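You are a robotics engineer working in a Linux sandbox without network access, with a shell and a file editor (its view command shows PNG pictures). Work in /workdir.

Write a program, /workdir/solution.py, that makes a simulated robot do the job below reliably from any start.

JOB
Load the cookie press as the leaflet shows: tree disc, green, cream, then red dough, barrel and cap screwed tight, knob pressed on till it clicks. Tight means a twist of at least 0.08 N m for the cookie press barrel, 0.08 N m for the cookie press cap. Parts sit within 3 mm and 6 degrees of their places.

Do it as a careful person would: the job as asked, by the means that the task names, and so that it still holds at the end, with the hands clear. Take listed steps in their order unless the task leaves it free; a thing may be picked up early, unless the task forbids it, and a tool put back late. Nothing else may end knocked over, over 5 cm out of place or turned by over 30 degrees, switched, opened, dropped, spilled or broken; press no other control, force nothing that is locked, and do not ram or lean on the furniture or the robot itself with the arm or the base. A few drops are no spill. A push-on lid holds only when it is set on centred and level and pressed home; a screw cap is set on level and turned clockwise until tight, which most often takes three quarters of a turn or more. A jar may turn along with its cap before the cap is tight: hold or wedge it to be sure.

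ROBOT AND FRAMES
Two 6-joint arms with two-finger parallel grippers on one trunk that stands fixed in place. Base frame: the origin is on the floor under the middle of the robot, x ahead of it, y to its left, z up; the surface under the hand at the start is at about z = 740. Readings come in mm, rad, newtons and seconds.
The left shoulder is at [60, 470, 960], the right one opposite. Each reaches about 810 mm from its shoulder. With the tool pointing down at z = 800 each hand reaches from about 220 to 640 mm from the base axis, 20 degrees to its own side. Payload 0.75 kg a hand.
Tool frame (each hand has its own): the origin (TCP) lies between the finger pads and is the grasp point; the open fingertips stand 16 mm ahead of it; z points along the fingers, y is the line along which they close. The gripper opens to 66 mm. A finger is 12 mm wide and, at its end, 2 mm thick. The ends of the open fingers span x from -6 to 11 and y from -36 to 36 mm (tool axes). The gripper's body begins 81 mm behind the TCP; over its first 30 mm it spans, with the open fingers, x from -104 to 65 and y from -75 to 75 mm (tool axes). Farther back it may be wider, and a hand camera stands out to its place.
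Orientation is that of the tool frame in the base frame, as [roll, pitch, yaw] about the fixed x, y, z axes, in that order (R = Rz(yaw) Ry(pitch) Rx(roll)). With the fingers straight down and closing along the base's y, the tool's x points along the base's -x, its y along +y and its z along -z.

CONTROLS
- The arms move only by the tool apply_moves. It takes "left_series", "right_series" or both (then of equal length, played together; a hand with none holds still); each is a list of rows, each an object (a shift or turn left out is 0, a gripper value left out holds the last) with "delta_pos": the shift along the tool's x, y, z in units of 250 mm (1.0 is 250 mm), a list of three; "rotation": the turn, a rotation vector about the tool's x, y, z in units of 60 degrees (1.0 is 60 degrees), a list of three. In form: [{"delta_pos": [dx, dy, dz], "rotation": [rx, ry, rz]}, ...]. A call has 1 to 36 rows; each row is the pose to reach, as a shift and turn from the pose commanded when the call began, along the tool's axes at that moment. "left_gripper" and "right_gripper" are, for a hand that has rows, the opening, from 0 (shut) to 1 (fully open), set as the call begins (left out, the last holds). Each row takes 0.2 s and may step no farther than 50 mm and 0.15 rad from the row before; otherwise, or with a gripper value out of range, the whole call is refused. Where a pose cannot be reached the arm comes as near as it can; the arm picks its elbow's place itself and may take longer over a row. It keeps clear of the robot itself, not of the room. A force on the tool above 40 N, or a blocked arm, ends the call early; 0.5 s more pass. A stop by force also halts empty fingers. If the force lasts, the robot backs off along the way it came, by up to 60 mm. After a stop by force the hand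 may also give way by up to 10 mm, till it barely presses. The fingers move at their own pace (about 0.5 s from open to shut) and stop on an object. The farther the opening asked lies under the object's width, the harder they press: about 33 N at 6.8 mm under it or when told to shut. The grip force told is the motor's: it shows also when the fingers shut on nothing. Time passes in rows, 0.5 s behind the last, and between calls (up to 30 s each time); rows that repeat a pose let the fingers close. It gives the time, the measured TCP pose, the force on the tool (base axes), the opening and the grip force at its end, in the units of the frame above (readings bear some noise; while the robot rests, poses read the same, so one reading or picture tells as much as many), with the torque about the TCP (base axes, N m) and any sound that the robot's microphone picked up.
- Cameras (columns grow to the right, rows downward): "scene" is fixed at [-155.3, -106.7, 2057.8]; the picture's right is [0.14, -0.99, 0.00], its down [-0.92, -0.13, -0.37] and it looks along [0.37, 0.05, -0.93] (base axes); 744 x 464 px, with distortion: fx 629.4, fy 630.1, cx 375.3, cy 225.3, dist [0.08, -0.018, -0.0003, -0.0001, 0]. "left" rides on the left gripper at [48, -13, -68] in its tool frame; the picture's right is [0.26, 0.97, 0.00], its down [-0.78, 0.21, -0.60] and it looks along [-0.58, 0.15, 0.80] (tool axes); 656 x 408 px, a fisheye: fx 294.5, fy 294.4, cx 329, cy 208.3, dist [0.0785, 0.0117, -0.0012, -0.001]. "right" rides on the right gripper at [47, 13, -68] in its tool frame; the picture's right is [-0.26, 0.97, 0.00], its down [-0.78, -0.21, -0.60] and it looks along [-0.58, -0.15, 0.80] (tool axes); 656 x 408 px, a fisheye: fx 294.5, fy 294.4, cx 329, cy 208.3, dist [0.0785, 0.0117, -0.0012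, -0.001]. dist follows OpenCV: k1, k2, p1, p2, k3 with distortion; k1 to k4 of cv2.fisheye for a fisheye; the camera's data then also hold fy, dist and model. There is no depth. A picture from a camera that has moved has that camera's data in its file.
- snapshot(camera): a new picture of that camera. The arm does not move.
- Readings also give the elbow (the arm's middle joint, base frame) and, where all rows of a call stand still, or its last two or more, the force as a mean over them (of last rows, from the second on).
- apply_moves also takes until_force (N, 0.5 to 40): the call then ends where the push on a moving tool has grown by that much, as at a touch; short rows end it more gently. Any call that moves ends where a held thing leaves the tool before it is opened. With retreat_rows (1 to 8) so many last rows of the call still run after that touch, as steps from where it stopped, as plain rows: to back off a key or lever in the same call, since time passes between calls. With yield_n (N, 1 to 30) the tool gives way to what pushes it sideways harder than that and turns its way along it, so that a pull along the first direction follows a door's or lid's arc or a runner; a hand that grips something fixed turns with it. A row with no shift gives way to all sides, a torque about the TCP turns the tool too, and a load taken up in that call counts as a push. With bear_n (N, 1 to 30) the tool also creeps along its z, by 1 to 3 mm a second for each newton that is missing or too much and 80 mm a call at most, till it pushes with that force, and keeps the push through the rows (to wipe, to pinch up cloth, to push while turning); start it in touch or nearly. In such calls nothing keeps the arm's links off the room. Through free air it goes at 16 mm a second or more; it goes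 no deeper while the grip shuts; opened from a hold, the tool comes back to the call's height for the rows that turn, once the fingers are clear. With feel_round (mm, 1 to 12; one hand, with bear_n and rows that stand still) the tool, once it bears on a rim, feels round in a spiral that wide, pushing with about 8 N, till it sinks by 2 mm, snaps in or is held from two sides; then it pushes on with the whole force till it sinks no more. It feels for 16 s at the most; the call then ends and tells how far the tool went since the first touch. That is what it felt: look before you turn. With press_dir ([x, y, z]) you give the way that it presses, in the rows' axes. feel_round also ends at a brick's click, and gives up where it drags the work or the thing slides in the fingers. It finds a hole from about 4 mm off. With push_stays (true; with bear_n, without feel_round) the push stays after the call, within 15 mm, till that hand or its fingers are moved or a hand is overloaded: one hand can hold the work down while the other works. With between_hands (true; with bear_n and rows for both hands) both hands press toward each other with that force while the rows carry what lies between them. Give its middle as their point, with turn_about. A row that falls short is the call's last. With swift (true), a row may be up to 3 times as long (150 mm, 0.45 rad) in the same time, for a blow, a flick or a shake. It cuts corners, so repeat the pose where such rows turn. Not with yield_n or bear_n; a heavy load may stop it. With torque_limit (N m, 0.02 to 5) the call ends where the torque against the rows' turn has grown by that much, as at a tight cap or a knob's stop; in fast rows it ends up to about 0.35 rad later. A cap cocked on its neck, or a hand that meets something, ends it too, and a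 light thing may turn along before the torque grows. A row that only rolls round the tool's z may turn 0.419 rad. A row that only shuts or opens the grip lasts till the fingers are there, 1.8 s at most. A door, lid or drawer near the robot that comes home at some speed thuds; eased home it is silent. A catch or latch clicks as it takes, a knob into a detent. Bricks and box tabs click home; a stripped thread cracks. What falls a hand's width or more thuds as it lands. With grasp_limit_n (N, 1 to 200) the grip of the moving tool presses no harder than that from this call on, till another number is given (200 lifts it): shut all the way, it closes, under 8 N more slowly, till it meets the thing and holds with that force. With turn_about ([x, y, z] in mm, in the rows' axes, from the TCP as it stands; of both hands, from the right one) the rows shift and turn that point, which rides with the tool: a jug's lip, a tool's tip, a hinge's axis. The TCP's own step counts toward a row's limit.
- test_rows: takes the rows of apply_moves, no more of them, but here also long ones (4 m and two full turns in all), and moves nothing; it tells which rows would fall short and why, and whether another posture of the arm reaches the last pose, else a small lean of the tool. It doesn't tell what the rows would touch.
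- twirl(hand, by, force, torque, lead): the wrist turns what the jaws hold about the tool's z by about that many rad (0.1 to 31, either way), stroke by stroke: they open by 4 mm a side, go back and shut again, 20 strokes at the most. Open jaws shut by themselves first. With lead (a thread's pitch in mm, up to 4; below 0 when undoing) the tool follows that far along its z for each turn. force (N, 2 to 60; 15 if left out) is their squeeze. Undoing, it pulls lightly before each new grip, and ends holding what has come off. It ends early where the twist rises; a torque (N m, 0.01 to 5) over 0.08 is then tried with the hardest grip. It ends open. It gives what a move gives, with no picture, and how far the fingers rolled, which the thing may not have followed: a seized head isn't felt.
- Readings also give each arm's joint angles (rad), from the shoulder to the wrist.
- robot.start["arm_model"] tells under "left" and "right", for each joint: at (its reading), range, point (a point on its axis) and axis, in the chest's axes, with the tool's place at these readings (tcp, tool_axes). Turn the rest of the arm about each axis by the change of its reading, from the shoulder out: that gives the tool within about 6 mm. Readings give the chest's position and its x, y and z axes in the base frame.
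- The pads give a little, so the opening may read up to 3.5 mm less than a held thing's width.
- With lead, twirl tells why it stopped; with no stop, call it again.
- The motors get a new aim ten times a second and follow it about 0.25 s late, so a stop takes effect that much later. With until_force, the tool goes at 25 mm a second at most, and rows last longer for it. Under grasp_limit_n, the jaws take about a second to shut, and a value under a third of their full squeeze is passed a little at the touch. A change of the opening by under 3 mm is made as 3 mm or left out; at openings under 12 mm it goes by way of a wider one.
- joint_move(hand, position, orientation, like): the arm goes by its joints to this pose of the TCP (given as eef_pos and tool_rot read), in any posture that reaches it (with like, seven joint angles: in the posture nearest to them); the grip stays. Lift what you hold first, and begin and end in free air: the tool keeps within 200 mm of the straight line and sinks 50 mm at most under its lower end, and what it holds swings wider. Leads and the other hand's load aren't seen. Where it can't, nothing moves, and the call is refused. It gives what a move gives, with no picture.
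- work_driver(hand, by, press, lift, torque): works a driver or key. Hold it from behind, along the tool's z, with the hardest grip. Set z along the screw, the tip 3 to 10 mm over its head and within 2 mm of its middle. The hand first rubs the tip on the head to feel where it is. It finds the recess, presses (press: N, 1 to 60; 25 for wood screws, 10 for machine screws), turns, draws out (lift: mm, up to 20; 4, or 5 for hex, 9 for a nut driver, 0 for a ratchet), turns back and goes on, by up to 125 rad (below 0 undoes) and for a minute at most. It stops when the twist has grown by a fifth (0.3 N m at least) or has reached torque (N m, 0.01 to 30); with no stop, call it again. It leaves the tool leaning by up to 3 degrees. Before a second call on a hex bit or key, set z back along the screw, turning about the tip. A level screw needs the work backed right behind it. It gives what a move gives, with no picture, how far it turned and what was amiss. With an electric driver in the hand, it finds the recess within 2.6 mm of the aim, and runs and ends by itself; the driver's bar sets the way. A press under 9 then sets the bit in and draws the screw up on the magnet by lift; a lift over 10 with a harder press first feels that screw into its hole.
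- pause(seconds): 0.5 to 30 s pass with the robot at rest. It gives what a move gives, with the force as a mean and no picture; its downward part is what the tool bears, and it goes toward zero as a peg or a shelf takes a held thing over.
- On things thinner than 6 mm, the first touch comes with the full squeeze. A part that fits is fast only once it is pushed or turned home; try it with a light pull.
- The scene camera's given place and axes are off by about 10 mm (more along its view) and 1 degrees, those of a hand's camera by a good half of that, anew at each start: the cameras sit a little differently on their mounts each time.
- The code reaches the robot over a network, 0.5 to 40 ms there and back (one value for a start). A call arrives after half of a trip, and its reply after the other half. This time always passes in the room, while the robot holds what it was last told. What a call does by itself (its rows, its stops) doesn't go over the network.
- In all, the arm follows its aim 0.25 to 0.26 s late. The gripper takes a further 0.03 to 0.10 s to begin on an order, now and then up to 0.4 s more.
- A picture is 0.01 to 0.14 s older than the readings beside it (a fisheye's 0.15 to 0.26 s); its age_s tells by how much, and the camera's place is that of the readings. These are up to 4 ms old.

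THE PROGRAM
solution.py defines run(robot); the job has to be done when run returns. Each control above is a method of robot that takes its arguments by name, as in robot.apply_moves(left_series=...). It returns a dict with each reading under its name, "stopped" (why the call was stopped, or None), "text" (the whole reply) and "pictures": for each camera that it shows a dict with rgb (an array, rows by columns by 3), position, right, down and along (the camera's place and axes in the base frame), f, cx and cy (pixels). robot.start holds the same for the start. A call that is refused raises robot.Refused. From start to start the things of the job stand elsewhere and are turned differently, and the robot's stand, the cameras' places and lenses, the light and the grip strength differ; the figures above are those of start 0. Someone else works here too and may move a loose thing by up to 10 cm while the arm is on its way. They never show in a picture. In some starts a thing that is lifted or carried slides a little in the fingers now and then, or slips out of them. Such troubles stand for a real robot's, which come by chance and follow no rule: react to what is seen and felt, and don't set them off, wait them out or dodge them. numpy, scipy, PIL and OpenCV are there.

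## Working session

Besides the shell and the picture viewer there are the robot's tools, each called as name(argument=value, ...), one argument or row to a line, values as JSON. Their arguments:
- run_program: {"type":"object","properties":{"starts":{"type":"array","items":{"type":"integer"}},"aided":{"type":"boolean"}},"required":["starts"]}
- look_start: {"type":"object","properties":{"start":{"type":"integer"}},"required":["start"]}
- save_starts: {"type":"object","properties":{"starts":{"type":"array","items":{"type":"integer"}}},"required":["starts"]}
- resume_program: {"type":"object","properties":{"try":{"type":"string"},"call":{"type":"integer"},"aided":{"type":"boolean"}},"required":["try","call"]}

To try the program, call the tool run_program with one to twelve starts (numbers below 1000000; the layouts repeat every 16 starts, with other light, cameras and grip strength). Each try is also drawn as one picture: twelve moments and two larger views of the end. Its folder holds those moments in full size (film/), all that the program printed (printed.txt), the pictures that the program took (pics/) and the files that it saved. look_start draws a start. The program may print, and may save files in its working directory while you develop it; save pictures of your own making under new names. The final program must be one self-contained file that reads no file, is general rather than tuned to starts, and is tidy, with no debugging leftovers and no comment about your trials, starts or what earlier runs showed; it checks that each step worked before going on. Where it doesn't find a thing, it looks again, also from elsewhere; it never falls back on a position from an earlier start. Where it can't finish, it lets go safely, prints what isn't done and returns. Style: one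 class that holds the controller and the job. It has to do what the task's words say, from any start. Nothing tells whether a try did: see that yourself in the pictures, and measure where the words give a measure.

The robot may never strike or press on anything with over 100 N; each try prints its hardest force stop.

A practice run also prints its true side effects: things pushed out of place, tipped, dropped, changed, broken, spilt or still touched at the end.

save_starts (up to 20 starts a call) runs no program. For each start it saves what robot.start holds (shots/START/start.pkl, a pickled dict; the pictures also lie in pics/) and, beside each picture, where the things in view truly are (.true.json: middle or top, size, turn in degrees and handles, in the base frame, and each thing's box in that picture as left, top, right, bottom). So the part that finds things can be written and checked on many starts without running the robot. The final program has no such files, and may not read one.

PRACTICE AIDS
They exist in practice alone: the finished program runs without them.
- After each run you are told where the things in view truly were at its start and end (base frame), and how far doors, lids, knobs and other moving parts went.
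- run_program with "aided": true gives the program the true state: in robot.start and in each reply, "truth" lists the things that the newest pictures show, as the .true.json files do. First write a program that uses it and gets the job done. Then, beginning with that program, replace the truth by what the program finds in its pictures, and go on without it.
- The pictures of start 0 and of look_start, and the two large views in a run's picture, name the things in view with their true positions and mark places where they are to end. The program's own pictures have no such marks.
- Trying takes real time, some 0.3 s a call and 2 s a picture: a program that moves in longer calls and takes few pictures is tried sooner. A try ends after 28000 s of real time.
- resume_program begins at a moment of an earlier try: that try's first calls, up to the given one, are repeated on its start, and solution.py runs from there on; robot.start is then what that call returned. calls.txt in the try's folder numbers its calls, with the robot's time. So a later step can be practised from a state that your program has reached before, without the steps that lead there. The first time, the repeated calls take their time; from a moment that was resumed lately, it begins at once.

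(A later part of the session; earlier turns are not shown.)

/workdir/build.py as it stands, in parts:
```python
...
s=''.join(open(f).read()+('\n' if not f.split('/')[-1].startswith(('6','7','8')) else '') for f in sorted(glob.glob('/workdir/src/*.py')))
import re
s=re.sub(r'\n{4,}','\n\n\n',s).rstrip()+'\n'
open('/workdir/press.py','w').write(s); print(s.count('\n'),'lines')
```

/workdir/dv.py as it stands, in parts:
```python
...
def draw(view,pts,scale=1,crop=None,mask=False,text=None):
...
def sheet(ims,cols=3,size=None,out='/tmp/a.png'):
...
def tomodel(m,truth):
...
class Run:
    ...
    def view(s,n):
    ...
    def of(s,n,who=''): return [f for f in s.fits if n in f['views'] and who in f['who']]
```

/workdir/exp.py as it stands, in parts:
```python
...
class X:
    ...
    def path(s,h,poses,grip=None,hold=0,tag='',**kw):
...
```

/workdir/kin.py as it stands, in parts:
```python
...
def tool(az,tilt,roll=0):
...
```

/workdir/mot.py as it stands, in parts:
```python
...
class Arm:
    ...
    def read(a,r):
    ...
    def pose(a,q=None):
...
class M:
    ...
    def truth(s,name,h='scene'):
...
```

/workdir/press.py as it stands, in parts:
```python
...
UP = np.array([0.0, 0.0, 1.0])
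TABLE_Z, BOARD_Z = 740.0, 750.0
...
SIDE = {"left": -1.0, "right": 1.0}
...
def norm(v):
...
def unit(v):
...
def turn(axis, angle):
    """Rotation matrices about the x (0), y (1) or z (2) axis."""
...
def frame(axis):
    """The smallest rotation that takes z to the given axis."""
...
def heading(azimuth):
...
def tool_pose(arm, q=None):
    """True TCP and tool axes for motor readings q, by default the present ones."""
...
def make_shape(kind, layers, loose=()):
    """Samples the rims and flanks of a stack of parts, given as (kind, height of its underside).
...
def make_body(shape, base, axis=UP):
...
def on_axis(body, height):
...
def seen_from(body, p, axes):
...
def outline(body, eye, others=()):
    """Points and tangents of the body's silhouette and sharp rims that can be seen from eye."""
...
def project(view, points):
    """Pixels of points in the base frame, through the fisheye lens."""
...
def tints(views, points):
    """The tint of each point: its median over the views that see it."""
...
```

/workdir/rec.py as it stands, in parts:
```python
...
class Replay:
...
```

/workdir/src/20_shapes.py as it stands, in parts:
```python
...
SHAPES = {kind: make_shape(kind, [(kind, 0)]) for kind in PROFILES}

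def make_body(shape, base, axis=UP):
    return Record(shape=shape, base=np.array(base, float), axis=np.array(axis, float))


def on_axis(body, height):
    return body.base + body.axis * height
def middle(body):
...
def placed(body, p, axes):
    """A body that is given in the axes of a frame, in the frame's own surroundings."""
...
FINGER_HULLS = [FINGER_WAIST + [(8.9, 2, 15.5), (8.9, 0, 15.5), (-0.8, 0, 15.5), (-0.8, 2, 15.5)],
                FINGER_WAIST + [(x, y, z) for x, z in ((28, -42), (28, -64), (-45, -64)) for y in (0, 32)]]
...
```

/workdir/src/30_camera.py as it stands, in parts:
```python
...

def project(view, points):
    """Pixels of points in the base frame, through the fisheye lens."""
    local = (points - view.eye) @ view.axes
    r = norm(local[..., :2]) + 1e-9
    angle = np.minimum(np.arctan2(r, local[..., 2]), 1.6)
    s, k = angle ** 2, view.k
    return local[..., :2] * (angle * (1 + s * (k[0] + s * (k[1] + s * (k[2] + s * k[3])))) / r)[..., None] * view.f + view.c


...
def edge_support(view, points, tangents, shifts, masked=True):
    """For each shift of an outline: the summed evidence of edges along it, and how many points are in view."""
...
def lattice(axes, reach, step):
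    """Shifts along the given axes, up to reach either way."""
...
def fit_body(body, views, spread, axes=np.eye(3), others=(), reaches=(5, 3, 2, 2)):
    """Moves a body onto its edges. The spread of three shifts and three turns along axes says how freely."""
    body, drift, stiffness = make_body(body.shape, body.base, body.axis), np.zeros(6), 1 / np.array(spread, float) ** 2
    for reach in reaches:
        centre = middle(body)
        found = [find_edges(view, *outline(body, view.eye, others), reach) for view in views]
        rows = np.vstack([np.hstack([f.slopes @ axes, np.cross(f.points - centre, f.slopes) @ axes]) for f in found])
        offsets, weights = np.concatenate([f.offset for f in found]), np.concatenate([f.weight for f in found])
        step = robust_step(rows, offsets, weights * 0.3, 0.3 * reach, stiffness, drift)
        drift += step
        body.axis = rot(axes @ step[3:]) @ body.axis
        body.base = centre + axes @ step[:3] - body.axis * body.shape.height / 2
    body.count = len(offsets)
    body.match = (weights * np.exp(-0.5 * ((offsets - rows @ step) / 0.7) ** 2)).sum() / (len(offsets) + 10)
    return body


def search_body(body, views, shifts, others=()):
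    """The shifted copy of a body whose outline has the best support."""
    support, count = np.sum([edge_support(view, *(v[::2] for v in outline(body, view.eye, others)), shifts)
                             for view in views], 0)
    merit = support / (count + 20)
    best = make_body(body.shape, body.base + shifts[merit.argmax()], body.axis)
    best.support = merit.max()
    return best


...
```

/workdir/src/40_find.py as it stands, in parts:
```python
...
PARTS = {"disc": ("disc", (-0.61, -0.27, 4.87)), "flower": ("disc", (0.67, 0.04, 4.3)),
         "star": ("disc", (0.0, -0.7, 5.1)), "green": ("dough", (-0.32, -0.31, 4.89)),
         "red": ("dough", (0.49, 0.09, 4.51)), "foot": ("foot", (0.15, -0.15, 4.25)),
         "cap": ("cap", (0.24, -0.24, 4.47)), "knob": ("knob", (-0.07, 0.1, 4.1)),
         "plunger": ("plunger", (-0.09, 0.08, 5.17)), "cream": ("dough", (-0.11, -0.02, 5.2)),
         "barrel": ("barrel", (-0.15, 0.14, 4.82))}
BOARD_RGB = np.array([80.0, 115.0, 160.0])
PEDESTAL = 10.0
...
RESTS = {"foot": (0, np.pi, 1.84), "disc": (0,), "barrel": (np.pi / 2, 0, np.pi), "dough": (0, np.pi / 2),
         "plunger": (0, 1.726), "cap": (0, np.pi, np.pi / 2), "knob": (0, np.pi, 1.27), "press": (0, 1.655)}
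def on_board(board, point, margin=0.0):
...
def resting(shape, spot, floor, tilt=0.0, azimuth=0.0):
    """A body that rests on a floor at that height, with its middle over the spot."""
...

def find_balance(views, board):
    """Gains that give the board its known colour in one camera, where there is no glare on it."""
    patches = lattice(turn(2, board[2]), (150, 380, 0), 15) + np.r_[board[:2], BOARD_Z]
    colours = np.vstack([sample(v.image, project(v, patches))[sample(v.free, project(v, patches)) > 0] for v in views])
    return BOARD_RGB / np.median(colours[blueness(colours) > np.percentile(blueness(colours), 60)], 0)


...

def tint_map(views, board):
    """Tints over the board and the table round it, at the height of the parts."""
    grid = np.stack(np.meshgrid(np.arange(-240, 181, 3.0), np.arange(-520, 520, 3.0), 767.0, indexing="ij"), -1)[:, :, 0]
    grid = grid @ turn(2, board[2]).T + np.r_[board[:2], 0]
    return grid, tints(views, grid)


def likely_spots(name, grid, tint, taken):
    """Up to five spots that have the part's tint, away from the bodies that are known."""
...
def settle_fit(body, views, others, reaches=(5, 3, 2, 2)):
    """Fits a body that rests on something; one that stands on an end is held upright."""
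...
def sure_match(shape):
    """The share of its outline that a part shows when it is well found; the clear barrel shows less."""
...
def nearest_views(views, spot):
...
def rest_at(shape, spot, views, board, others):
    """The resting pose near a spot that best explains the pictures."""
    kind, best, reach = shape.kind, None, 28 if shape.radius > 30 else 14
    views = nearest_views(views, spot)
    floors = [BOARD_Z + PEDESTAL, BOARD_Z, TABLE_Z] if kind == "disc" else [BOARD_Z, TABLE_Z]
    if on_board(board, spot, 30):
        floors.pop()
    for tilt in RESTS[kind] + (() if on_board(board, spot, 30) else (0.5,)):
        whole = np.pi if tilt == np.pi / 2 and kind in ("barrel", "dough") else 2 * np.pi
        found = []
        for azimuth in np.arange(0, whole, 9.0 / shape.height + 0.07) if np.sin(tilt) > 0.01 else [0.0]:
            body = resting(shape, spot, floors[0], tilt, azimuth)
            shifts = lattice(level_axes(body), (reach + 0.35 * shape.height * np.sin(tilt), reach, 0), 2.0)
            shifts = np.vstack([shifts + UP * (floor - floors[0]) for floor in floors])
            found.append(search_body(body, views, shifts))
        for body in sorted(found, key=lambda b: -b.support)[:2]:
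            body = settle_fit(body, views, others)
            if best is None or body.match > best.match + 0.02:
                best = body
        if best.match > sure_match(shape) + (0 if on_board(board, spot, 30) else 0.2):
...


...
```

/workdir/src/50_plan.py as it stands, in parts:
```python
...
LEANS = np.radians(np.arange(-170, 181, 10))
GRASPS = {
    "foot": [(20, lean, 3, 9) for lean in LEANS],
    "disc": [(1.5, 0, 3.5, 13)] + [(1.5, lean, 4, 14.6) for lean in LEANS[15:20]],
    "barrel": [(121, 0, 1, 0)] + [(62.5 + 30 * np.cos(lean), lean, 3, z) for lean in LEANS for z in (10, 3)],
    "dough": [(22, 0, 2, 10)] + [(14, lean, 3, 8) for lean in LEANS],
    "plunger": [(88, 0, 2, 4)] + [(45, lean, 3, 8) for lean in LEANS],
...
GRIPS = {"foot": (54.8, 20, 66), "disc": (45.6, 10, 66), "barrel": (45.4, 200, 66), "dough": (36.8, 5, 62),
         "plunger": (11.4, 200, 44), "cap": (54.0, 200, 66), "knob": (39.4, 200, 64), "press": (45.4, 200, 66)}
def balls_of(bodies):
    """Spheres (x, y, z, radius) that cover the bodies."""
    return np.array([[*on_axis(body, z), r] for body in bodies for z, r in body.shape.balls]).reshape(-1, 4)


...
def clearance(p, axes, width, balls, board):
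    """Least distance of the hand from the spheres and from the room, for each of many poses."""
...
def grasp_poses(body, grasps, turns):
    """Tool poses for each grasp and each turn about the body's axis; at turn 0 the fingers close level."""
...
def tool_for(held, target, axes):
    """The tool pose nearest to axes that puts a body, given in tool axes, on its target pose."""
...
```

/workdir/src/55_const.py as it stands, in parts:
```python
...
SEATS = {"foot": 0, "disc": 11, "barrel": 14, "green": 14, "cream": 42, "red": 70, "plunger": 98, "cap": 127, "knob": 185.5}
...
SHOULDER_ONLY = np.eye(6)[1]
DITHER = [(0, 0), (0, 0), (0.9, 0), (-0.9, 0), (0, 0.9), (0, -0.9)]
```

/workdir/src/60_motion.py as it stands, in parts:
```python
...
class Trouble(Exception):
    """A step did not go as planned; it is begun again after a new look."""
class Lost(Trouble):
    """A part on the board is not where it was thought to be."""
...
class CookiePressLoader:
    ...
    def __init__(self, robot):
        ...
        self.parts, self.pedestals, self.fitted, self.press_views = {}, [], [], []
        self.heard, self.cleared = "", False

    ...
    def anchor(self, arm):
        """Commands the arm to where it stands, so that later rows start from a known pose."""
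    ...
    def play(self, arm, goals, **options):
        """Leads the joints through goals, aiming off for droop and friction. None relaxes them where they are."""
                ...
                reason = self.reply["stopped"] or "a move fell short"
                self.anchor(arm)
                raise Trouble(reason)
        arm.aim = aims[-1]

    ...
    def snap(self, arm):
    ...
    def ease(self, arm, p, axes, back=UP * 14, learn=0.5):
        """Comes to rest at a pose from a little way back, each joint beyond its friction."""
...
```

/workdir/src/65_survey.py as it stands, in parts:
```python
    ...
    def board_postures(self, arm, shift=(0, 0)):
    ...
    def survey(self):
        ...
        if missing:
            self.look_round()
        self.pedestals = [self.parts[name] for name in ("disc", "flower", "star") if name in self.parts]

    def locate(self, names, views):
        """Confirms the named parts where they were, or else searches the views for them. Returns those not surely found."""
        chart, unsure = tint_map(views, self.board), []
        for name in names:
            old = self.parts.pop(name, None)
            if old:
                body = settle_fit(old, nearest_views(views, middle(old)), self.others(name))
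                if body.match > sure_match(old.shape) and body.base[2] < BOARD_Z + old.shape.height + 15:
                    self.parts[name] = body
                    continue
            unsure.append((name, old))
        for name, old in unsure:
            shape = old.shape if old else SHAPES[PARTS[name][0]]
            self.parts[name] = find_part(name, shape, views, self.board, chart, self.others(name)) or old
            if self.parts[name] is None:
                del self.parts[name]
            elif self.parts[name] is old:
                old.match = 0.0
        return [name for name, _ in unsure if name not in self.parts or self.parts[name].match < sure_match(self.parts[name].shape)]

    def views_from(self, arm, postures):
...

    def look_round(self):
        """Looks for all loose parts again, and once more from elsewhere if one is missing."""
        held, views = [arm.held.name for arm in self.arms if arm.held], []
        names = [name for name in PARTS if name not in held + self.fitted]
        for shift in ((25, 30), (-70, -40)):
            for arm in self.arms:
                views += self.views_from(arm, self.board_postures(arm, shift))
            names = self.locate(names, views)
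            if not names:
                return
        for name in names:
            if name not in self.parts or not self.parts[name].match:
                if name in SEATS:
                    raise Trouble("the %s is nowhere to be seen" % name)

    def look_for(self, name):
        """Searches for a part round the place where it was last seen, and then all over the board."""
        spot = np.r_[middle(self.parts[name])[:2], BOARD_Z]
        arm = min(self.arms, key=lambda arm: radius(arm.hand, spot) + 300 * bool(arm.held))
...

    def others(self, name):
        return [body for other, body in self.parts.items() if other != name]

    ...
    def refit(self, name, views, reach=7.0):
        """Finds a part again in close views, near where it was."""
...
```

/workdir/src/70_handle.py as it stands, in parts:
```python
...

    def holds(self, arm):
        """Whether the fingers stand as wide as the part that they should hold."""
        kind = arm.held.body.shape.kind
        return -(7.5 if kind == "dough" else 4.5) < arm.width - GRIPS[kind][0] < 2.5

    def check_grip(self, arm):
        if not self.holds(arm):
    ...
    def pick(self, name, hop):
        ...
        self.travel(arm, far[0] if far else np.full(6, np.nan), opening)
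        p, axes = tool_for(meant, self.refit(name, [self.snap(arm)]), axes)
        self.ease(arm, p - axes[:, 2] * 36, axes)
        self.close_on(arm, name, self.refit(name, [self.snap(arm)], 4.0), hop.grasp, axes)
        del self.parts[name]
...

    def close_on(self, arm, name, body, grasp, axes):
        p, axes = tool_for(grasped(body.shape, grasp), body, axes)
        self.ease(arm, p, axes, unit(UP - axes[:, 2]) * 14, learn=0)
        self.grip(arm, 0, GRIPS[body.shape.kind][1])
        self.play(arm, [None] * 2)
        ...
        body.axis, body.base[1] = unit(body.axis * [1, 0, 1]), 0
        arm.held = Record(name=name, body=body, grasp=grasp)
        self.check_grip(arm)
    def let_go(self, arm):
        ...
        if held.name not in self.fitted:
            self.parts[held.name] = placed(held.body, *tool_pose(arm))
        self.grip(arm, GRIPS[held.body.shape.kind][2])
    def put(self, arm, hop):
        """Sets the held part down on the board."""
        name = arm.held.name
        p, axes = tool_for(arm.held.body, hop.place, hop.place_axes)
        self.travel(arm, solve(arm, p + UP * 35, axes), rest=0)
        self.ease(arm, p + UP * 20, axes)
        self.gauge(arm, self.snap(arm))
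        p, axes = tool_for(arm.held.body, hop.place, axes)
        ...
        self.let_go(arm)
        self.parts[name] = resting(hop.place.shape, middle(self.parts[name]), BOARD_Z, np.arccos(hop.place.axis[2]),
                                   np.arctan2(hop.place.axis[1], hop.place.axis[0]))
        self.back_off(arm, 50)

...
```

```bash
cd /workdir && ./py /tmp/b6.py 'runs/040_start*' | head -30; grep -n 'TRUTH knob' runs/040_start49/log.txt | head -2; cat > /tmp/b7.py <<'E'
from dv import *
for s,n,a,b in ((49,'knob',380,423),(55,'green',150,185)):
    r=Replay('runs/040_start%d'%s)
    for i,(nm,kw,c) in enumerate(r.calls[:b]):
        t=[t for t in c.get('truth') or [] if n in t['name']] if isinstance(c,dict) else []
        if t and i>a-200: last=(i,c['time_s'],t[0]['centre']); print(last) if i>a-200 else 0
E
./py /tmp/b7.py | awk '{k=$3 $4; if(k!=p){print l; print}; p=k; l=$0}'
```

```text
46:  96  188.3         TRUTH knob [577. 189. 764.] -> [552. 130. 764.] tilt 0 (v30)
420: 459  832.2         TRUTH knob [337.  21. 788.] -> [339.  17. 764.] tilt 0 (v98)

(181, 331.6, [552.0, 130.0, 764.0])Traceback (most recent call last):
  File "/tmp/b6.py", line 12, in <module>
    near=min(norm(np.array(r.calls[k][2][h+'_eef_pos'])-p0) for k in range(i0,i+1) if isinstance(r.calls[k][2],dict) for h in SIDE)
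  File "/tmp/b6.py", line 12, in <genexpr>
    near=min(norm(np.array(r.calls[k][2][h+'_eef_pos'])-p0) for k in range(i0,i+1) if isinstance(r.calls[k][2],dict) for h in SIDE)
                           ~~~~~~~~~~~~~^^^^^^^^^^^^^^
KeyError: 'left_eef_pos'
Traceback (most recent call last):
  File "/tmp/b7.py", line 6, in <module>
    if t and i>a-200: last=(i,c['time_s'],t[0]['centre']); print(last) if i>a-200 else 0
                              ~^^^^^^^^^^
KeyError: 'time_s'
```

```bash
cd /workdir && cat > /tmp/b6.py <<'E'
from dv import *
import sys
for d in sorted(glob.glob(sys.argv[1])):
    if not os.path.exists(d+'/rec.pkl'): continue
    r=Replay(d); last={}; C=[c[2] for c in r.calls]
    for i,c in enumerate(C):
        if not isinstance(c,dict): continue
        for t in c.get('truth') or []:
            n=t['name']; p=np.array(t['centre'])
            if n in last:
                i0,p0=last[n]
                if norm((p-p0)[:2])>12 and abs(p[2]-p0[2])<3:
                    K=[x for x in C[max(i0-1,0):i+1] if isinstance(x,dict) and 'left_eef_pos' in x]
                    near=min([norm(np.array(x[h+'_eef_pos'])-p0) for x in K for h in SIDE]+[999])
                    if near>(110 if 'barrel' in n or 'foot' in n or 'tree' in n else 60) and p0[2]<805 and not ('foot' in n or 'tree' in n) or near>140: print(d[5:],n,p0,'->',p,'calls',i0,i,'t %.0f-%.0f'%(K[0]['time_s'],K[-1]['time_s']),'nearest hand %.0f'%near)
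            last[n]=(i,p)
E
./py /tmp/b6.py 'runs/0[34]*_start*' | cut -c1-150 | head -30
```

```text
040_start49 cookie press knob [577. 189. 764.] -> [552. 130. 764.] calls 93 94 t 187-188 nearest hand 100
040_start55 chilled green dough [299. -84. 771.] -> [288. -75. 772.] calls 349 350 t 671-673 nearest hand 141
040_start55 chilled green dough [288. -75. 772.] -> [239. -51. 771.] calls 351 352 t 673-676 nearest hand 109
040_start55 chilled green dough [118. 429.  19.] -> [115. 458.  18.] calls 355 356 t 677-680 nearest hand 999
040_start55 cookie press plunger [ 314. -251.  763.] -> [ 323. -290.  763.] calls 355 356 t 677-680 nearest hand 115
```

```bash
cd /workdir && cat > /tmp/b8.py <<'E'
from dv import *
np.set_printoptions(precision=2)
ims=[]
for d in ('040_start49','040_start50','040_start52','038_start19'):
    R=Run('runs/'+d); print(d); k=0
    for f in R.fits:
        if len(f['views'])==3 and f['result'].shape.kind=='press' and 'refit' in f['who'] and k<4:
            V=[R.view(n) for n in f['views']]; P=f['result']; k+=1
            row=[]
            for z in (14,42,70,98):
                ring=np.array([heading(a)*r for a in np.arange(0,6.28,.4) for r in (8,14)])
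                row.append(np.median(tints(V,on_axis(P,z)+ring),0))
            print('  ',k-1,*row)
            if d[-2:] in('49','52'):
                for v in V[:2]:
                    c=project(v,on_axis(P,75)); ims.append(draw(v,[],1,(c[0],c[1],190,230),text=str(k-1)))
sheet(ims,8)
E
./py /tmp/b8.py
```

```text
040_start49
   0 [-0.23  0.18  4.54] [-0.23  0.15  4.52] [-0.17  0.18  4.53] [-0.25  0.23  4.61]
   1 [-0.27  0.1   4.62] [-0.27 -0.05  4.62] [-0.22 -0.01  4.61] [-0.27  0.11  4.6 ]
   2 [-0.23  0.12  4.67] [-0.15 -0.06  4.67] [-0.01 -0.15  4.67] [ 0.02 -0.16  4.67]
   3 [-0.04  0.21  4.46] [0.11 0.11 4.42] [0.35 0.07 4.28] [0.53 0.06 4.15]
040_start50
   0 [-0.19  0.15  4.45] [-0.2   0.15  4.43] [-0.2   0.15  4.49] [-0.24  0.21  4.53]
   1 [-0.24  0.04  4.72] [-0.25 -0.12  4.72] [-0.22 -0.04  4.69] [-0.27 -0.05  4.66]
   2 [-0.06 -0.03  4.85] [-0.02 -0.1   4.89] [-0.01 -0.14  4.91] [-0.01 -0.12  4.9 ]
   3 [0.13 0.17 4.47] [0.24 0.08 4.37] [0.49 0.06 4.24] [0.54 0.05 4.21]
040_start52
   0 [-0.21  0.    4.64] [-0.23  0.01  4.57] [-0.21  0.09  4.59] [-0.28  0.23  4.65]
   1 [-0.22 -0.13  4.72] [-0.23 -0.17  4.72] [-0.23 -0.15  4.7 ] [-0.29  0.11  4.66]
   2 [-0.05 -0.04  4.86] [-0.03 -0.1   4.93] [-0.02 -0.12  4.95] [-0.02 -0.11  4.94]
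   3 [ 0.11 -0.03  4.6 ] [0.19 0.04 4.54] [0.43 0.05 4.35] [0.49 0.05 4.3 ]
038_start19
   0 [-0.2   0.11  4.55] [-0.21  0.04  4.54] [-0.19  0.12  4.55] [-0.2   0.21  4.58]
   1 [-0.24 -0.08  4.64] [-0.23 -0.19  4.66] [-0.22 -0.19  4.64] [-0.25 -0.05  4.63]
   2 [-0.08 -0.04  4.8 ] [-0.03 -0.1   4.84] [-0.01 -0.12  4.85] [-0.02 -0.09  4.82]
   3 [0.06 0.07 4.51] [0.19 0.04 4.41] [0.38 0.05 4.24] [0.51 0.05 4.19]
```

View /tmp/a.png

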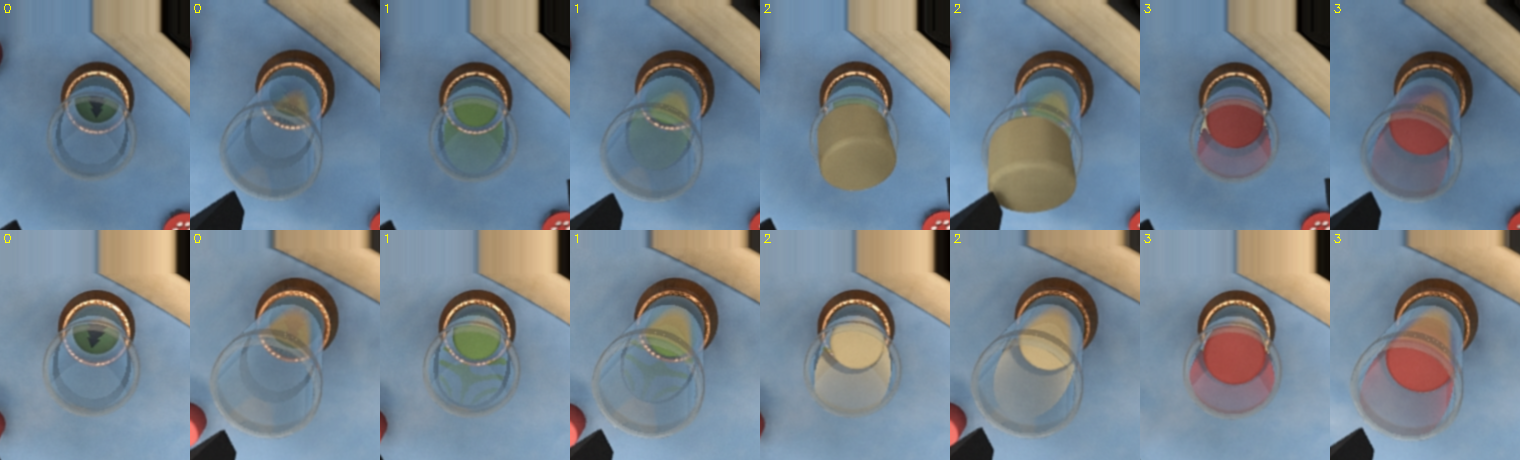

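```bash
cd /workdir && cp -r src /tmp/src_040 && sed -n 56,110p src/20_shapes.py && sed -n '/^def pointing/,/^def forward/p' src/10_kin.py | head -40
```

```text
def on_axis(body, height):
    return body.base + body.axis * height


def middle(body):
    return on_axis(body, body.shape.height / 2)


def flipped(body):
    return make_body(body.shape, on_axis(body, body.shape.height), -body.axis)


def placed(body, p, axes):
    """A body that is given in the axes of a frame, in the frame's own surroundings."""
    return make_body(body.shape, p + axes @ body.base, axes @ body.axis)


def seen_from(body, p, axes):
    return placed(body, -p @ axes, axes.T)


def hides(body, points, eye):
    """Which of the points lie behind the body's opaque material, seen from eye."""
    shape, rays = body.shape, unit(eye - points)
    size = np.hypot(shape.radius, shape.height / 2)
    nearest = ((middle(body) - points) * rays).sum(1)
    near = norm(points + rays * np.maximum(nearest, 0)[:, None] - middle(body)) < size
    steps = np.maximum(nearest[near, None] + np.arange(-size, size, 1.0), 0.7)
    local = (points[near, None] + rays[near, None] * steps[..., None] - body.base) @ frame(body.axis)
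    rows = np.clip(((local[..., 2] + 1) * GRID + 0.5).astype(int), 0, shape.solid.shape[0] - 1)
    columns = np.minimum((norm(local[..., :2]) * GRID + 0.5).astype(int), shape.solid.shape[1] - 1)
    near[near] = shape.solid[rows, columns].any(1)
    return near


def outline(body, eye, others=()):
    """Points and tangents of the body's silhouette and sharp rims that can be seen from eye."""
    axes = frame(body.axis)
    e = (eye - body.base) @ axes
    out, azimuth = max(norm(e[:2]), 1e-6), np.arctan2(e[1], e[0])
    r, z, a, r0, z0, r1, z1, line, clear = body.shape.rims.T
    before, after = (nr * (out * np.cos(a - azimuth) - r) + nz * (e[2] - z) > 0 for nr, nz in ((r0, z0), (r1, z1)))
    keep = np.where(clear > 0, line > 0, (before != after) | (before & (line > 0)))
    r, z, a = r[keep], z[keep], a[keep]
    points, tangents = [np.c_[r * np.cos(a), r * np.sin(a), z]], [np.c_[-np.sin(a), np.cos(a), 0 * a]]
    r, z, nr, nz = body.shape.flanks.T
    c = (r - nz * (e[2] - z) / nr) / out
    r, z, nr, nz, c = (v[abs(c) < 1] for v in (r, z, nr, nz, c))
    for a in (azimuth + np.arccos(c), azimuth - np.arccos(c)):
        points.append(np.c_[r * np.cos(a), r * np.sin(a), z])
        tangents.append(np.c_[-nz * np.cos(a), -nz * np.sin(a), nr])
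    points, tangents = np.vstack(points) @ axes.T + body.base, np.vstack(tangents) @ axes.T
    for screen in (body, *others):
        seen = ~hides(screen, points, eye)
def pointing(azimuth, tilt=0.0, roll=0.0):
    """Tool axes with the fingers down, leaning by tilt toward the azimuth, then rolled."""
    return turn(2, azimuth) @ turn(1, np.pi - tilt) @ turn(2, roll)


def forward(hand, q):
```

```bash
cd /workdir && cat > /tmp/b3.py <<'E'
from dv import *
ims=[]
for s,n in ((54,42),(56,60),(48,42),(50,44)):
    R=Run('runs/040_start%d'%s); v=R.view(n); f=R.of(n,'gauge')[0]; b=f['result']
    p,A=tool_pose(v.arm,v.q); print(s,n,seen_from(b,p,A).base, seen_from(f['body'],p,A).base, A.T@(tomodel(R,R.r.truth)(v.truth['barrel']['centre'])-p) if 0 else '')
    inner=make_body(make_shape('x',[('barrel',0)]),b.base,b.axis)
    ring=np.array([on_axis(b,125)+frame(b.axis)@heading(a)*20 for a in np.arange(0,6.28,.1)])
    c=project(v,on_axis(b,110))
    ims.append(draw(v,[outline(b,v.eye)[0],ring],2.4,(c[0],c[1]-25,290,270),text='%d v%d'%(s,n)))
sheet(ims,2)
E
./py /tmp/b3.py
```

```text
54 42 [ -1.9  -0.2 122.6] [ -1.9   0.  123.5] 
56 60 [ -0.2  -0.8 125.8] [  0.9  -0.2 125.7] 
48 42 [ -1.2   0.3 117.5] [ -0.6   0.  117.3] 
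50 44 [  0.7   0.3 121.6] [  0.4   0.  121.9] 
```

View /tmp/a.png

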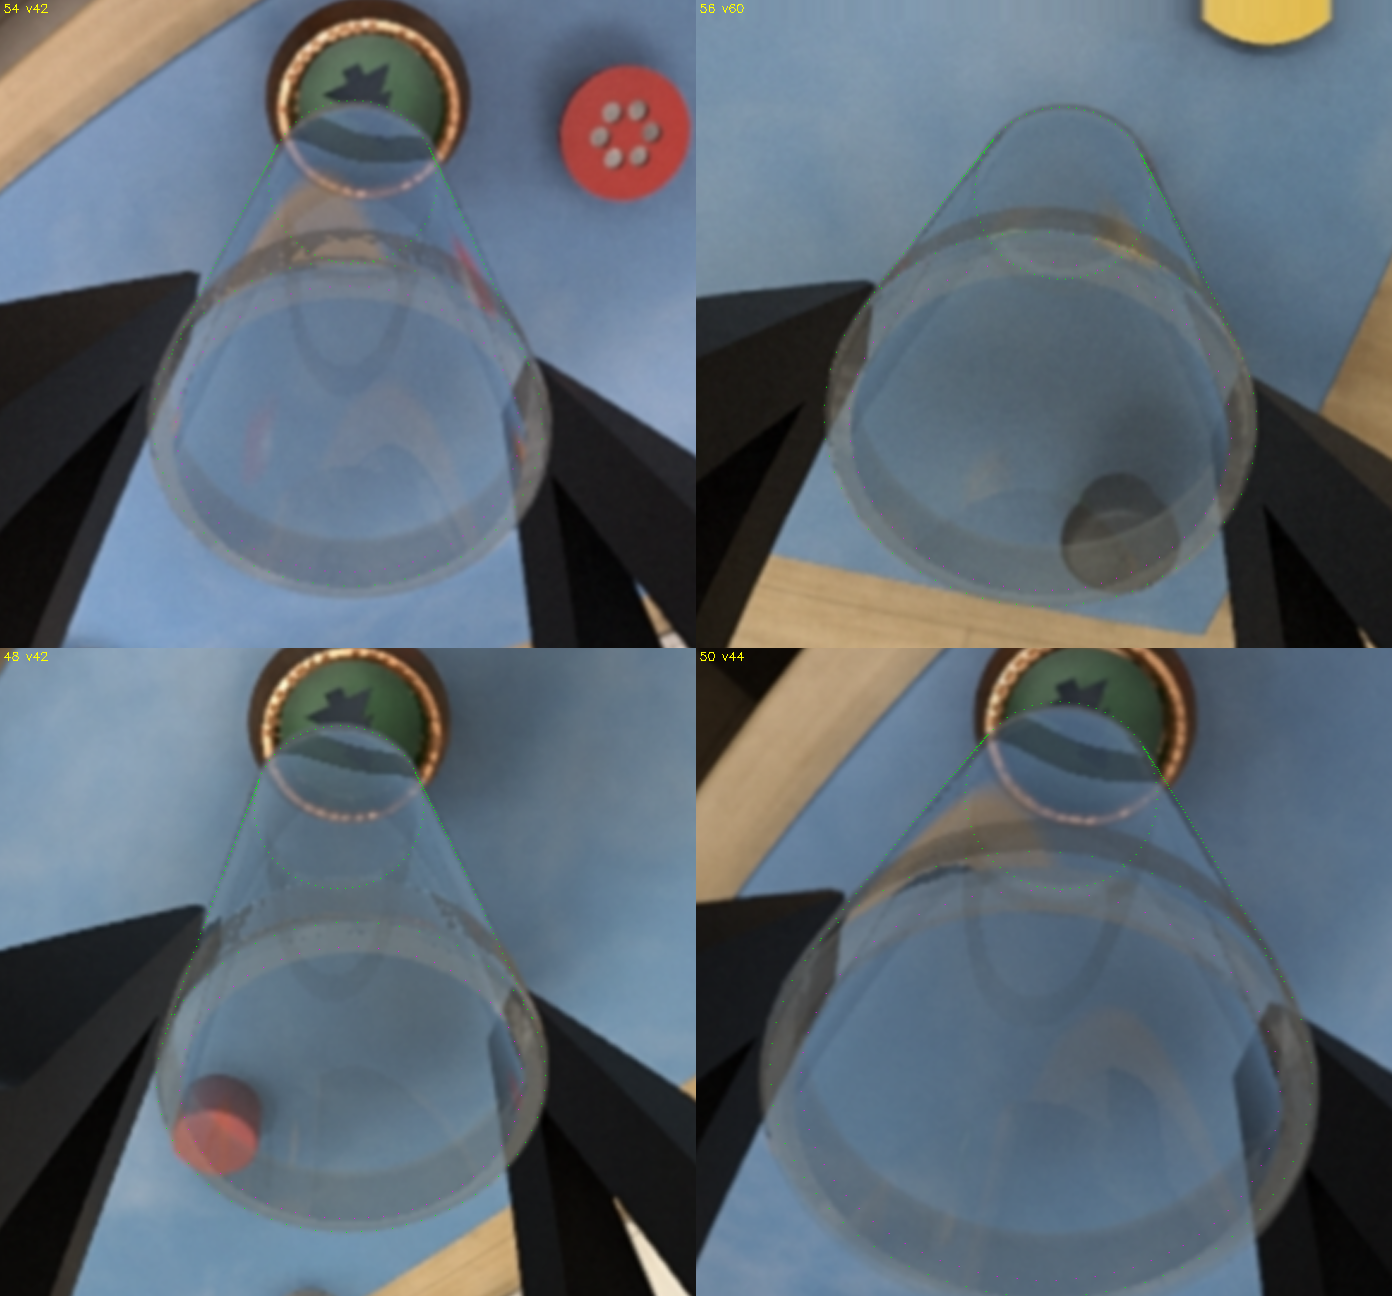

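```bash
cd /workdir && python3 - <<'E'
import re
def sub(f,a,b,cnt=1):
    s=open('src/'+f).read()
    assert a in s,(f,a)
    open('src/'+f,'w').write(s.replace(a,b,cnt))
def meth(f,name,new):
    s=open('src/'+f).read()
    m=re.search(r'^    def %s\(.*?(?=^    def |^    @|^    # ---|\Z)'%name,s,re.S|re.M)
    assert m,(f,name)
    open('src/'+f,'w').write(s[:m.start()]+(new.strip('\n')+'\n\n' if new else '')+s[m.end():])
def func(f,name,new):
    s=open('src/'+f).read()
    m=re.search(r'^def %s\(.*?(?=^def |^# |^[A-Z]|\Z)'%name,s,re.S|re.M)
    assert m,(f,name)
    open('src/'+f,'w').write(s[:m.start()]+(new.strip('\n')+'\n\n\n' if new else '')+s[m.end():])
open('/tmp/ed.py','w').write('''import re
def sub(f,a,b,cnt=1):
    s=open('/workdir/src/'+f).read()
    assert a in s,(f,a)
    open('/workdir/src/'+f,'w').write(s.replace(a,b,cnt))
def meth(f,name,new):
    s=open('/workdir/src/'+f).read()
    m=re.search(r'^    def %s\\(.*?(?=^    def |^    @|^    # ---|\\Z)'%name,s,re.S|re.M)
    assert m,(f,name)
    open('/workdir/src/'+f,'w').write(s[:m.start()]+(new.strip('\\n')+'\\n\\n' if new else '')+s[m.end():])
def func(f,name,new):
    s=open('/workdir/src/'+f).read()
    m=re.search(r'^def %s\\(.*?(?=^def |^# |^[A-Z]|\\Z)'%name,s,re.S|re.M)
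    assert m,(f,name)
    open('/workdir/src/'+f,'w').write(s[:m.start()]+(new.strip('\\n')+'\\n\\n\\n' if new else '')+s[m.end():])
''')

# shapes
func('20_shapes.py','make_body','''
def make_body(shape, base, axis=UP):
    """A shape in a pose; doubt is how far from there it may have got."""
    return Record(shape=shape, base=np.array(base, float), axis=np.array(axis, float), doubt=0.0)
''')
sub('20_shapes.py','def flipped(body):','''def ring(body, height, size):
    """Points on a circle round the body's axis."""
    return on_axis(body, height) + turn(2, np.arange(16) * np.pi / 8)[:, :, 0] @ frame(body.axis).T * size


def flipped(body):''')
# camera
sub('30_camera.py','def project(view, points):','''def in_tool_axes(view):
    """The same view, with the camera's place given in the axes of its own tool."""
    p, axes = tool_pose(view.arm, view.q)
    return Record(**{**vars(view), "eye": (view.eye - p) @ axes, "axes": axes.T @ view.axes})


def project(view, points):''')
sub('30_camera.py','    body.count = len(offsets)\n','')
sub('30_camera.py','''    support, count = np.sum([edge_support(view, *(v[::2] for v in outline(body, view.eye, others)), shifts)
                             for view in views], 0)
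    merit = support / (count + 20)
''','''    outlines, merit = [[v[::2] for v in outline(body, view.eye, others)] for view in views], []
    for some in np.array_split(shifts, len(shifts) // 2000 + 1):
        support, count = np.sum([edge_support(view, *points, some) for view, points in zip(views, outlines)], 0)
        merit = np.r_[merit, support / (count + 20)]
''')
# find
sub('40_find.py','BOARD_RGB = ','''# The hue, as the first two entries of a tint, of what may be seen down the barrel.
HUES = {"board": (-0.28, 0.25), "green": (-0.27, -0.28), "cream": (0.0, -0.14), "red": (0.52, 0.05)}
BOARD_RGB = ''')
sub('40_find.py','def find_balance(','''def come_to_rest(body):
    """The resting pose on the board that is nearest to a body's pose."""
    tilt = min(RESTS[body.shape.kind] + (np.pi,) * (body.shape.kind == "dough"), key=lambda t: abs(np.cos(t) - body.axis[2]))
    return resting(body.shape, middle(body), BOARD_Z, tilt, np.arctan2(body.axis[1], body.axis[0]))


def find_balance(''')
sub('40_find.py','def tint_map(','''def share_of(hue, view, points, margin):
    """The share of the points that show a hue in a view."""
    return (norm(tints([view], points)[:, :2] - HUES[hue]) < margin).mean()


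def tint_map(''')
sub('40_find.py','(() if on_board(board, spot, 30) else (0.5,))','(() if on_board(board, spot, 30) or shape.height > 40 else (0.5,))')
func('40_find.py','find_part','''
def find_part(name, shape, views, board, chart, others, hints=()):
    """The best body for a part among the hinted spots and those of its tint, or None."""
    best = None
    for spot in [*likely_spots(name, *chart, others), *hints]:
        body = rest_at(shape, spot, views, board, others)
        if best is None or body.match > best.match + 0.05:
            best = body
        if best.match > sure_match(shape):
            break
    return best if best is not None and best.match > max(0.65 * sure_match(shape), 0.32) else None


def find_again(old, views, others):
    """A part in the pose that it had, close to its last place, or None. The clear barrel is sought farther."""
    reach = 110 if old.doubt and old.shape.kind == "barrel" else 14
    views = nearest_views(views, middle(old))
    body = settle_fit(search_body(old, views, lattice(np.eye(3), (reach, reach, 0), 2.0)), views, others)
    return body if body.match > sure_match(old.shape) else None
''')
# plan
sub('50_plan.py','[[*on_axis(body, z), r] for body','[[*on_axis(body, z), r + body.doubt] for body')
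sub('50_plan.py','"disc": [(1.5, 0, 3.5, 13)] + [(1.5, lean, 4, 14.6) for lean in LEANS[15:20]],','"disc": [(1.5, 0, 3.5, 15.5)] + [(1.5, lean, 4, 16.5) for lean in LEANS[15:20]],')
# const
sub('55_const.py','DITHER = [(0, 0), (0, 0), (0.9, 0), (-0.9, 0), (0, 0.9), (0, -0.9)]','''# Where a part is tried after it has landed on a rim, in the tool's x and y.
DITHER = [(0, 0), (0, 0), (1, 0), (-1, 0), (0, 1), (0, -1), (1.8, 0.8), (-1.8, -0.8), (1.8, -0.8), (-1.8, 0.8)]''')
# motion
sub('60_motion.py','self.heard, self.cleared = "", False','self.heard, self.cleared, self.ends_known, self.clicked = "", False, False, False')
sub('60_motion.py','''                self.anchor(arm)
                raise Trouble(reason)
''','''                for each in self.arms:
                    self.anchor(each)
                if "left the tool" not in reason:
                    raise Trouble(reason)
                if arm.held:
                    arm.held.dropped = True
                    raise Trouble("the %s has slipped from the hand" % arm.held.name)
                nearest = np.argmin([np.inf if goal is None else abs(goal - arm.q).max() for goal in goals])
                return self.play(arm, goals[nearest:], **options)
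''')
# survey
meth('65_survey.py','locate','''
    def locate(self, names, views):
        """Confirms the named parts where they were, or else searches the views for them. Returns those not surely found."""
        chart, sought, unsure = tint_map(views, self.board), {}, []
        for name in names:
            old = self.parts.pop(name, None)
            body = old and find_again(old, views, self.others(name))
            if body:
                self.parts[name] = body
            else:
                sought[name] = old
        for name, old in sought.items():
            shape = old.shape if old else SHAPES[PARTS[name][0]]
            body = find_part(name, shape, views, self.board, chart, self.others(name), [middle(old)] if old else [])
            if body or old:
                self.parts[name] = body or old
            if not body or body.match < sure_match(shape):
                unsure.append(name)
        return unsure
''')
meth('65_survey.py','look_round','''
    def look_round(self):
        """Looks for all loose parts again, and once more from elsewhere if one is missing."""
        held, views = [arm.held.name for arm in self.arms if arm.held], []
        names = [name for name in PARTS if name not in held + self.fitted]
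        for shift in ((25, 30), (-70, -40)):
            if names:
                for arm in self.arms:
                    views += self.views_from(arm, self.board_postures(arm, shift))
                names = self.locate(names, views)
        for name in names:
            if name not in SEATS:
                self.parts.pop(name, None)
            elif name not in self.parts:
                raise Trouble("the %s is nowhere to be seen" % name)
            else:
                self.parts[name].doubt = 0.0
''')
sub('65_survey.py','''    def others(self, name):''','''    def watch(self, arm):
        """Takes a picture and makes sure that no bare board shows in it where a part should be."""
        view = self.snap(arm)
        for name, body in self.parts.items():
            if name != "barrel" and not body.doubt and norm(middle(body) - view.eye) < 350:
                if share_of("board", view, ring(body, 2, 0.7 * body.shape.radius), 0.1) > 0.8:
                    raise Lost(name)
        return view

    def others(self, name):''')
# handle
meth('70_handle.py','holds','''
    def holds(self, arm):
        """Whether the fingers stand as wide as the part that they should hold."""
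        kind = arm.held.body.shape.kind
        return not arm.held.dropped and -(7.5 if kind == "dough" else 4.5) < arm.width - GRIPS[kind][0] < 2.5
''')
meth('70_handle.py','gauge','''
    def gauge(self, arm, views):
        """Measures how the held part sits between the fingers, in which it may have slid or swung."""
        self.check_grip(arm)
        views, pads, found = [in_tool_axes(view) for view in views], np.array([3.0, 0, 8]), []
        for angle in np.arange(-4, 5) * (0.06 if arm.held.body.shape.height > 60 else 0.1):
            swung = placed(arm.held.body, pads - turn(1, angle) @ pads, turn(1, angle))
            body = search_body(swung, views, lattice(np.eye(3), (6, 0, 9), 0.6))
            found.append((body.support - 0.12 * abs(angle), body))
        body = max(found, key=lambda pair: pair[0])[1]
        arm.held.body = fit_body(body, views, (3, 0.3, 3, 0.006, 0.06, 0.003), reaches=(5, 4, 3, 2))
''')
sub('70_handle.py','''self.refit(name, [self.snap(arm)]), axes)''','''self.refit(name, [self.watch(arm)]), axes)''')
sub('70_handle.py','''self.refit(name, [self.snap(arm)], 4.0)''','''self.refit(name, [self.watch(arm)], 4.0)''')
sub('70_handle.py','''        self.ease(arm, p, axes, unit(UP - axes[:, 2]) * 14, learn=0)
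''','''        self.ease(arm, p - UP * 2.5 * (name == "disc"), axes, unit(UP - axes[:, 2]) * 14, learn=0)
''')
sub('70_handle.py','Record(name=name, body=body, grasp=grasp)','Record(name=name, body=body, grasp=grasp, dropped=False)')
sub('70_handle.py','''            self.parts[held.name] = placed(held.body, *tool_pose(arm))''','''            self.parts[held.name] = come_to_rest(placed(held.body, *tool_pose(arm)))''')
sub('70_handle.py','''        name = arm.held.name
        p, axes = tool_for(arm.held.body, hop.place, hop.place_axes)''','''        p, axes = tool_for(arm.held.body, hop.place, hop.place_axes)''')
sub('70_handle.py','self.gauge(arm, self.snap(arm))','self.gauge(arm, [self.watch(arm)])')
sub('70_handle.py','''        self.parts[name] = resting(hop.place.shape, middle(self.parts[name]), BOARD_Z, np.arccos(hop.place.axis[2]),
                                   np.arctan2(hop.place.axis[1], hop.place.axis[0]))
''','')
E
cat > /tmp/b9.py <<'E'
import sys; sys.path.insert(0,'/workdir')
from dv import *
# clearance of the disc grasps on the bare board
b=make_body(SHAPES['disc'],[400,200,750]); board=np.array([450,0,0.])
p,A=grasp_poses(b,GRASPS['disc'],[0.]); print(clearance(p[:,0],A[:,0],66,np.zeros((0,4)),board)); print(FINGER_HULLS)
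E
python3 build.py; ./py /tmp/b9.py
```

```text
1635 lines
[1.5 0.8 1.7 2.5 1.6 0.8]
[[(20, 23, -36), (20, 0, -36), (-19, 4.5, -36), (-19, 23, -36), (8.9, 2, 15.5), (8.9, 0, 15.5), (-0.8, 0, 15.5), (-0.8, 2, 15.5)], [(20, 23, -36), (20, 0, -36), (-19, 4.5, -36), (-19, 23, -36), (28, 0, -42), (28, 32, -42), (28, 0, -64), (28, 32, -64), (-45, 0, -64), (-45, 32, -64)]]
```

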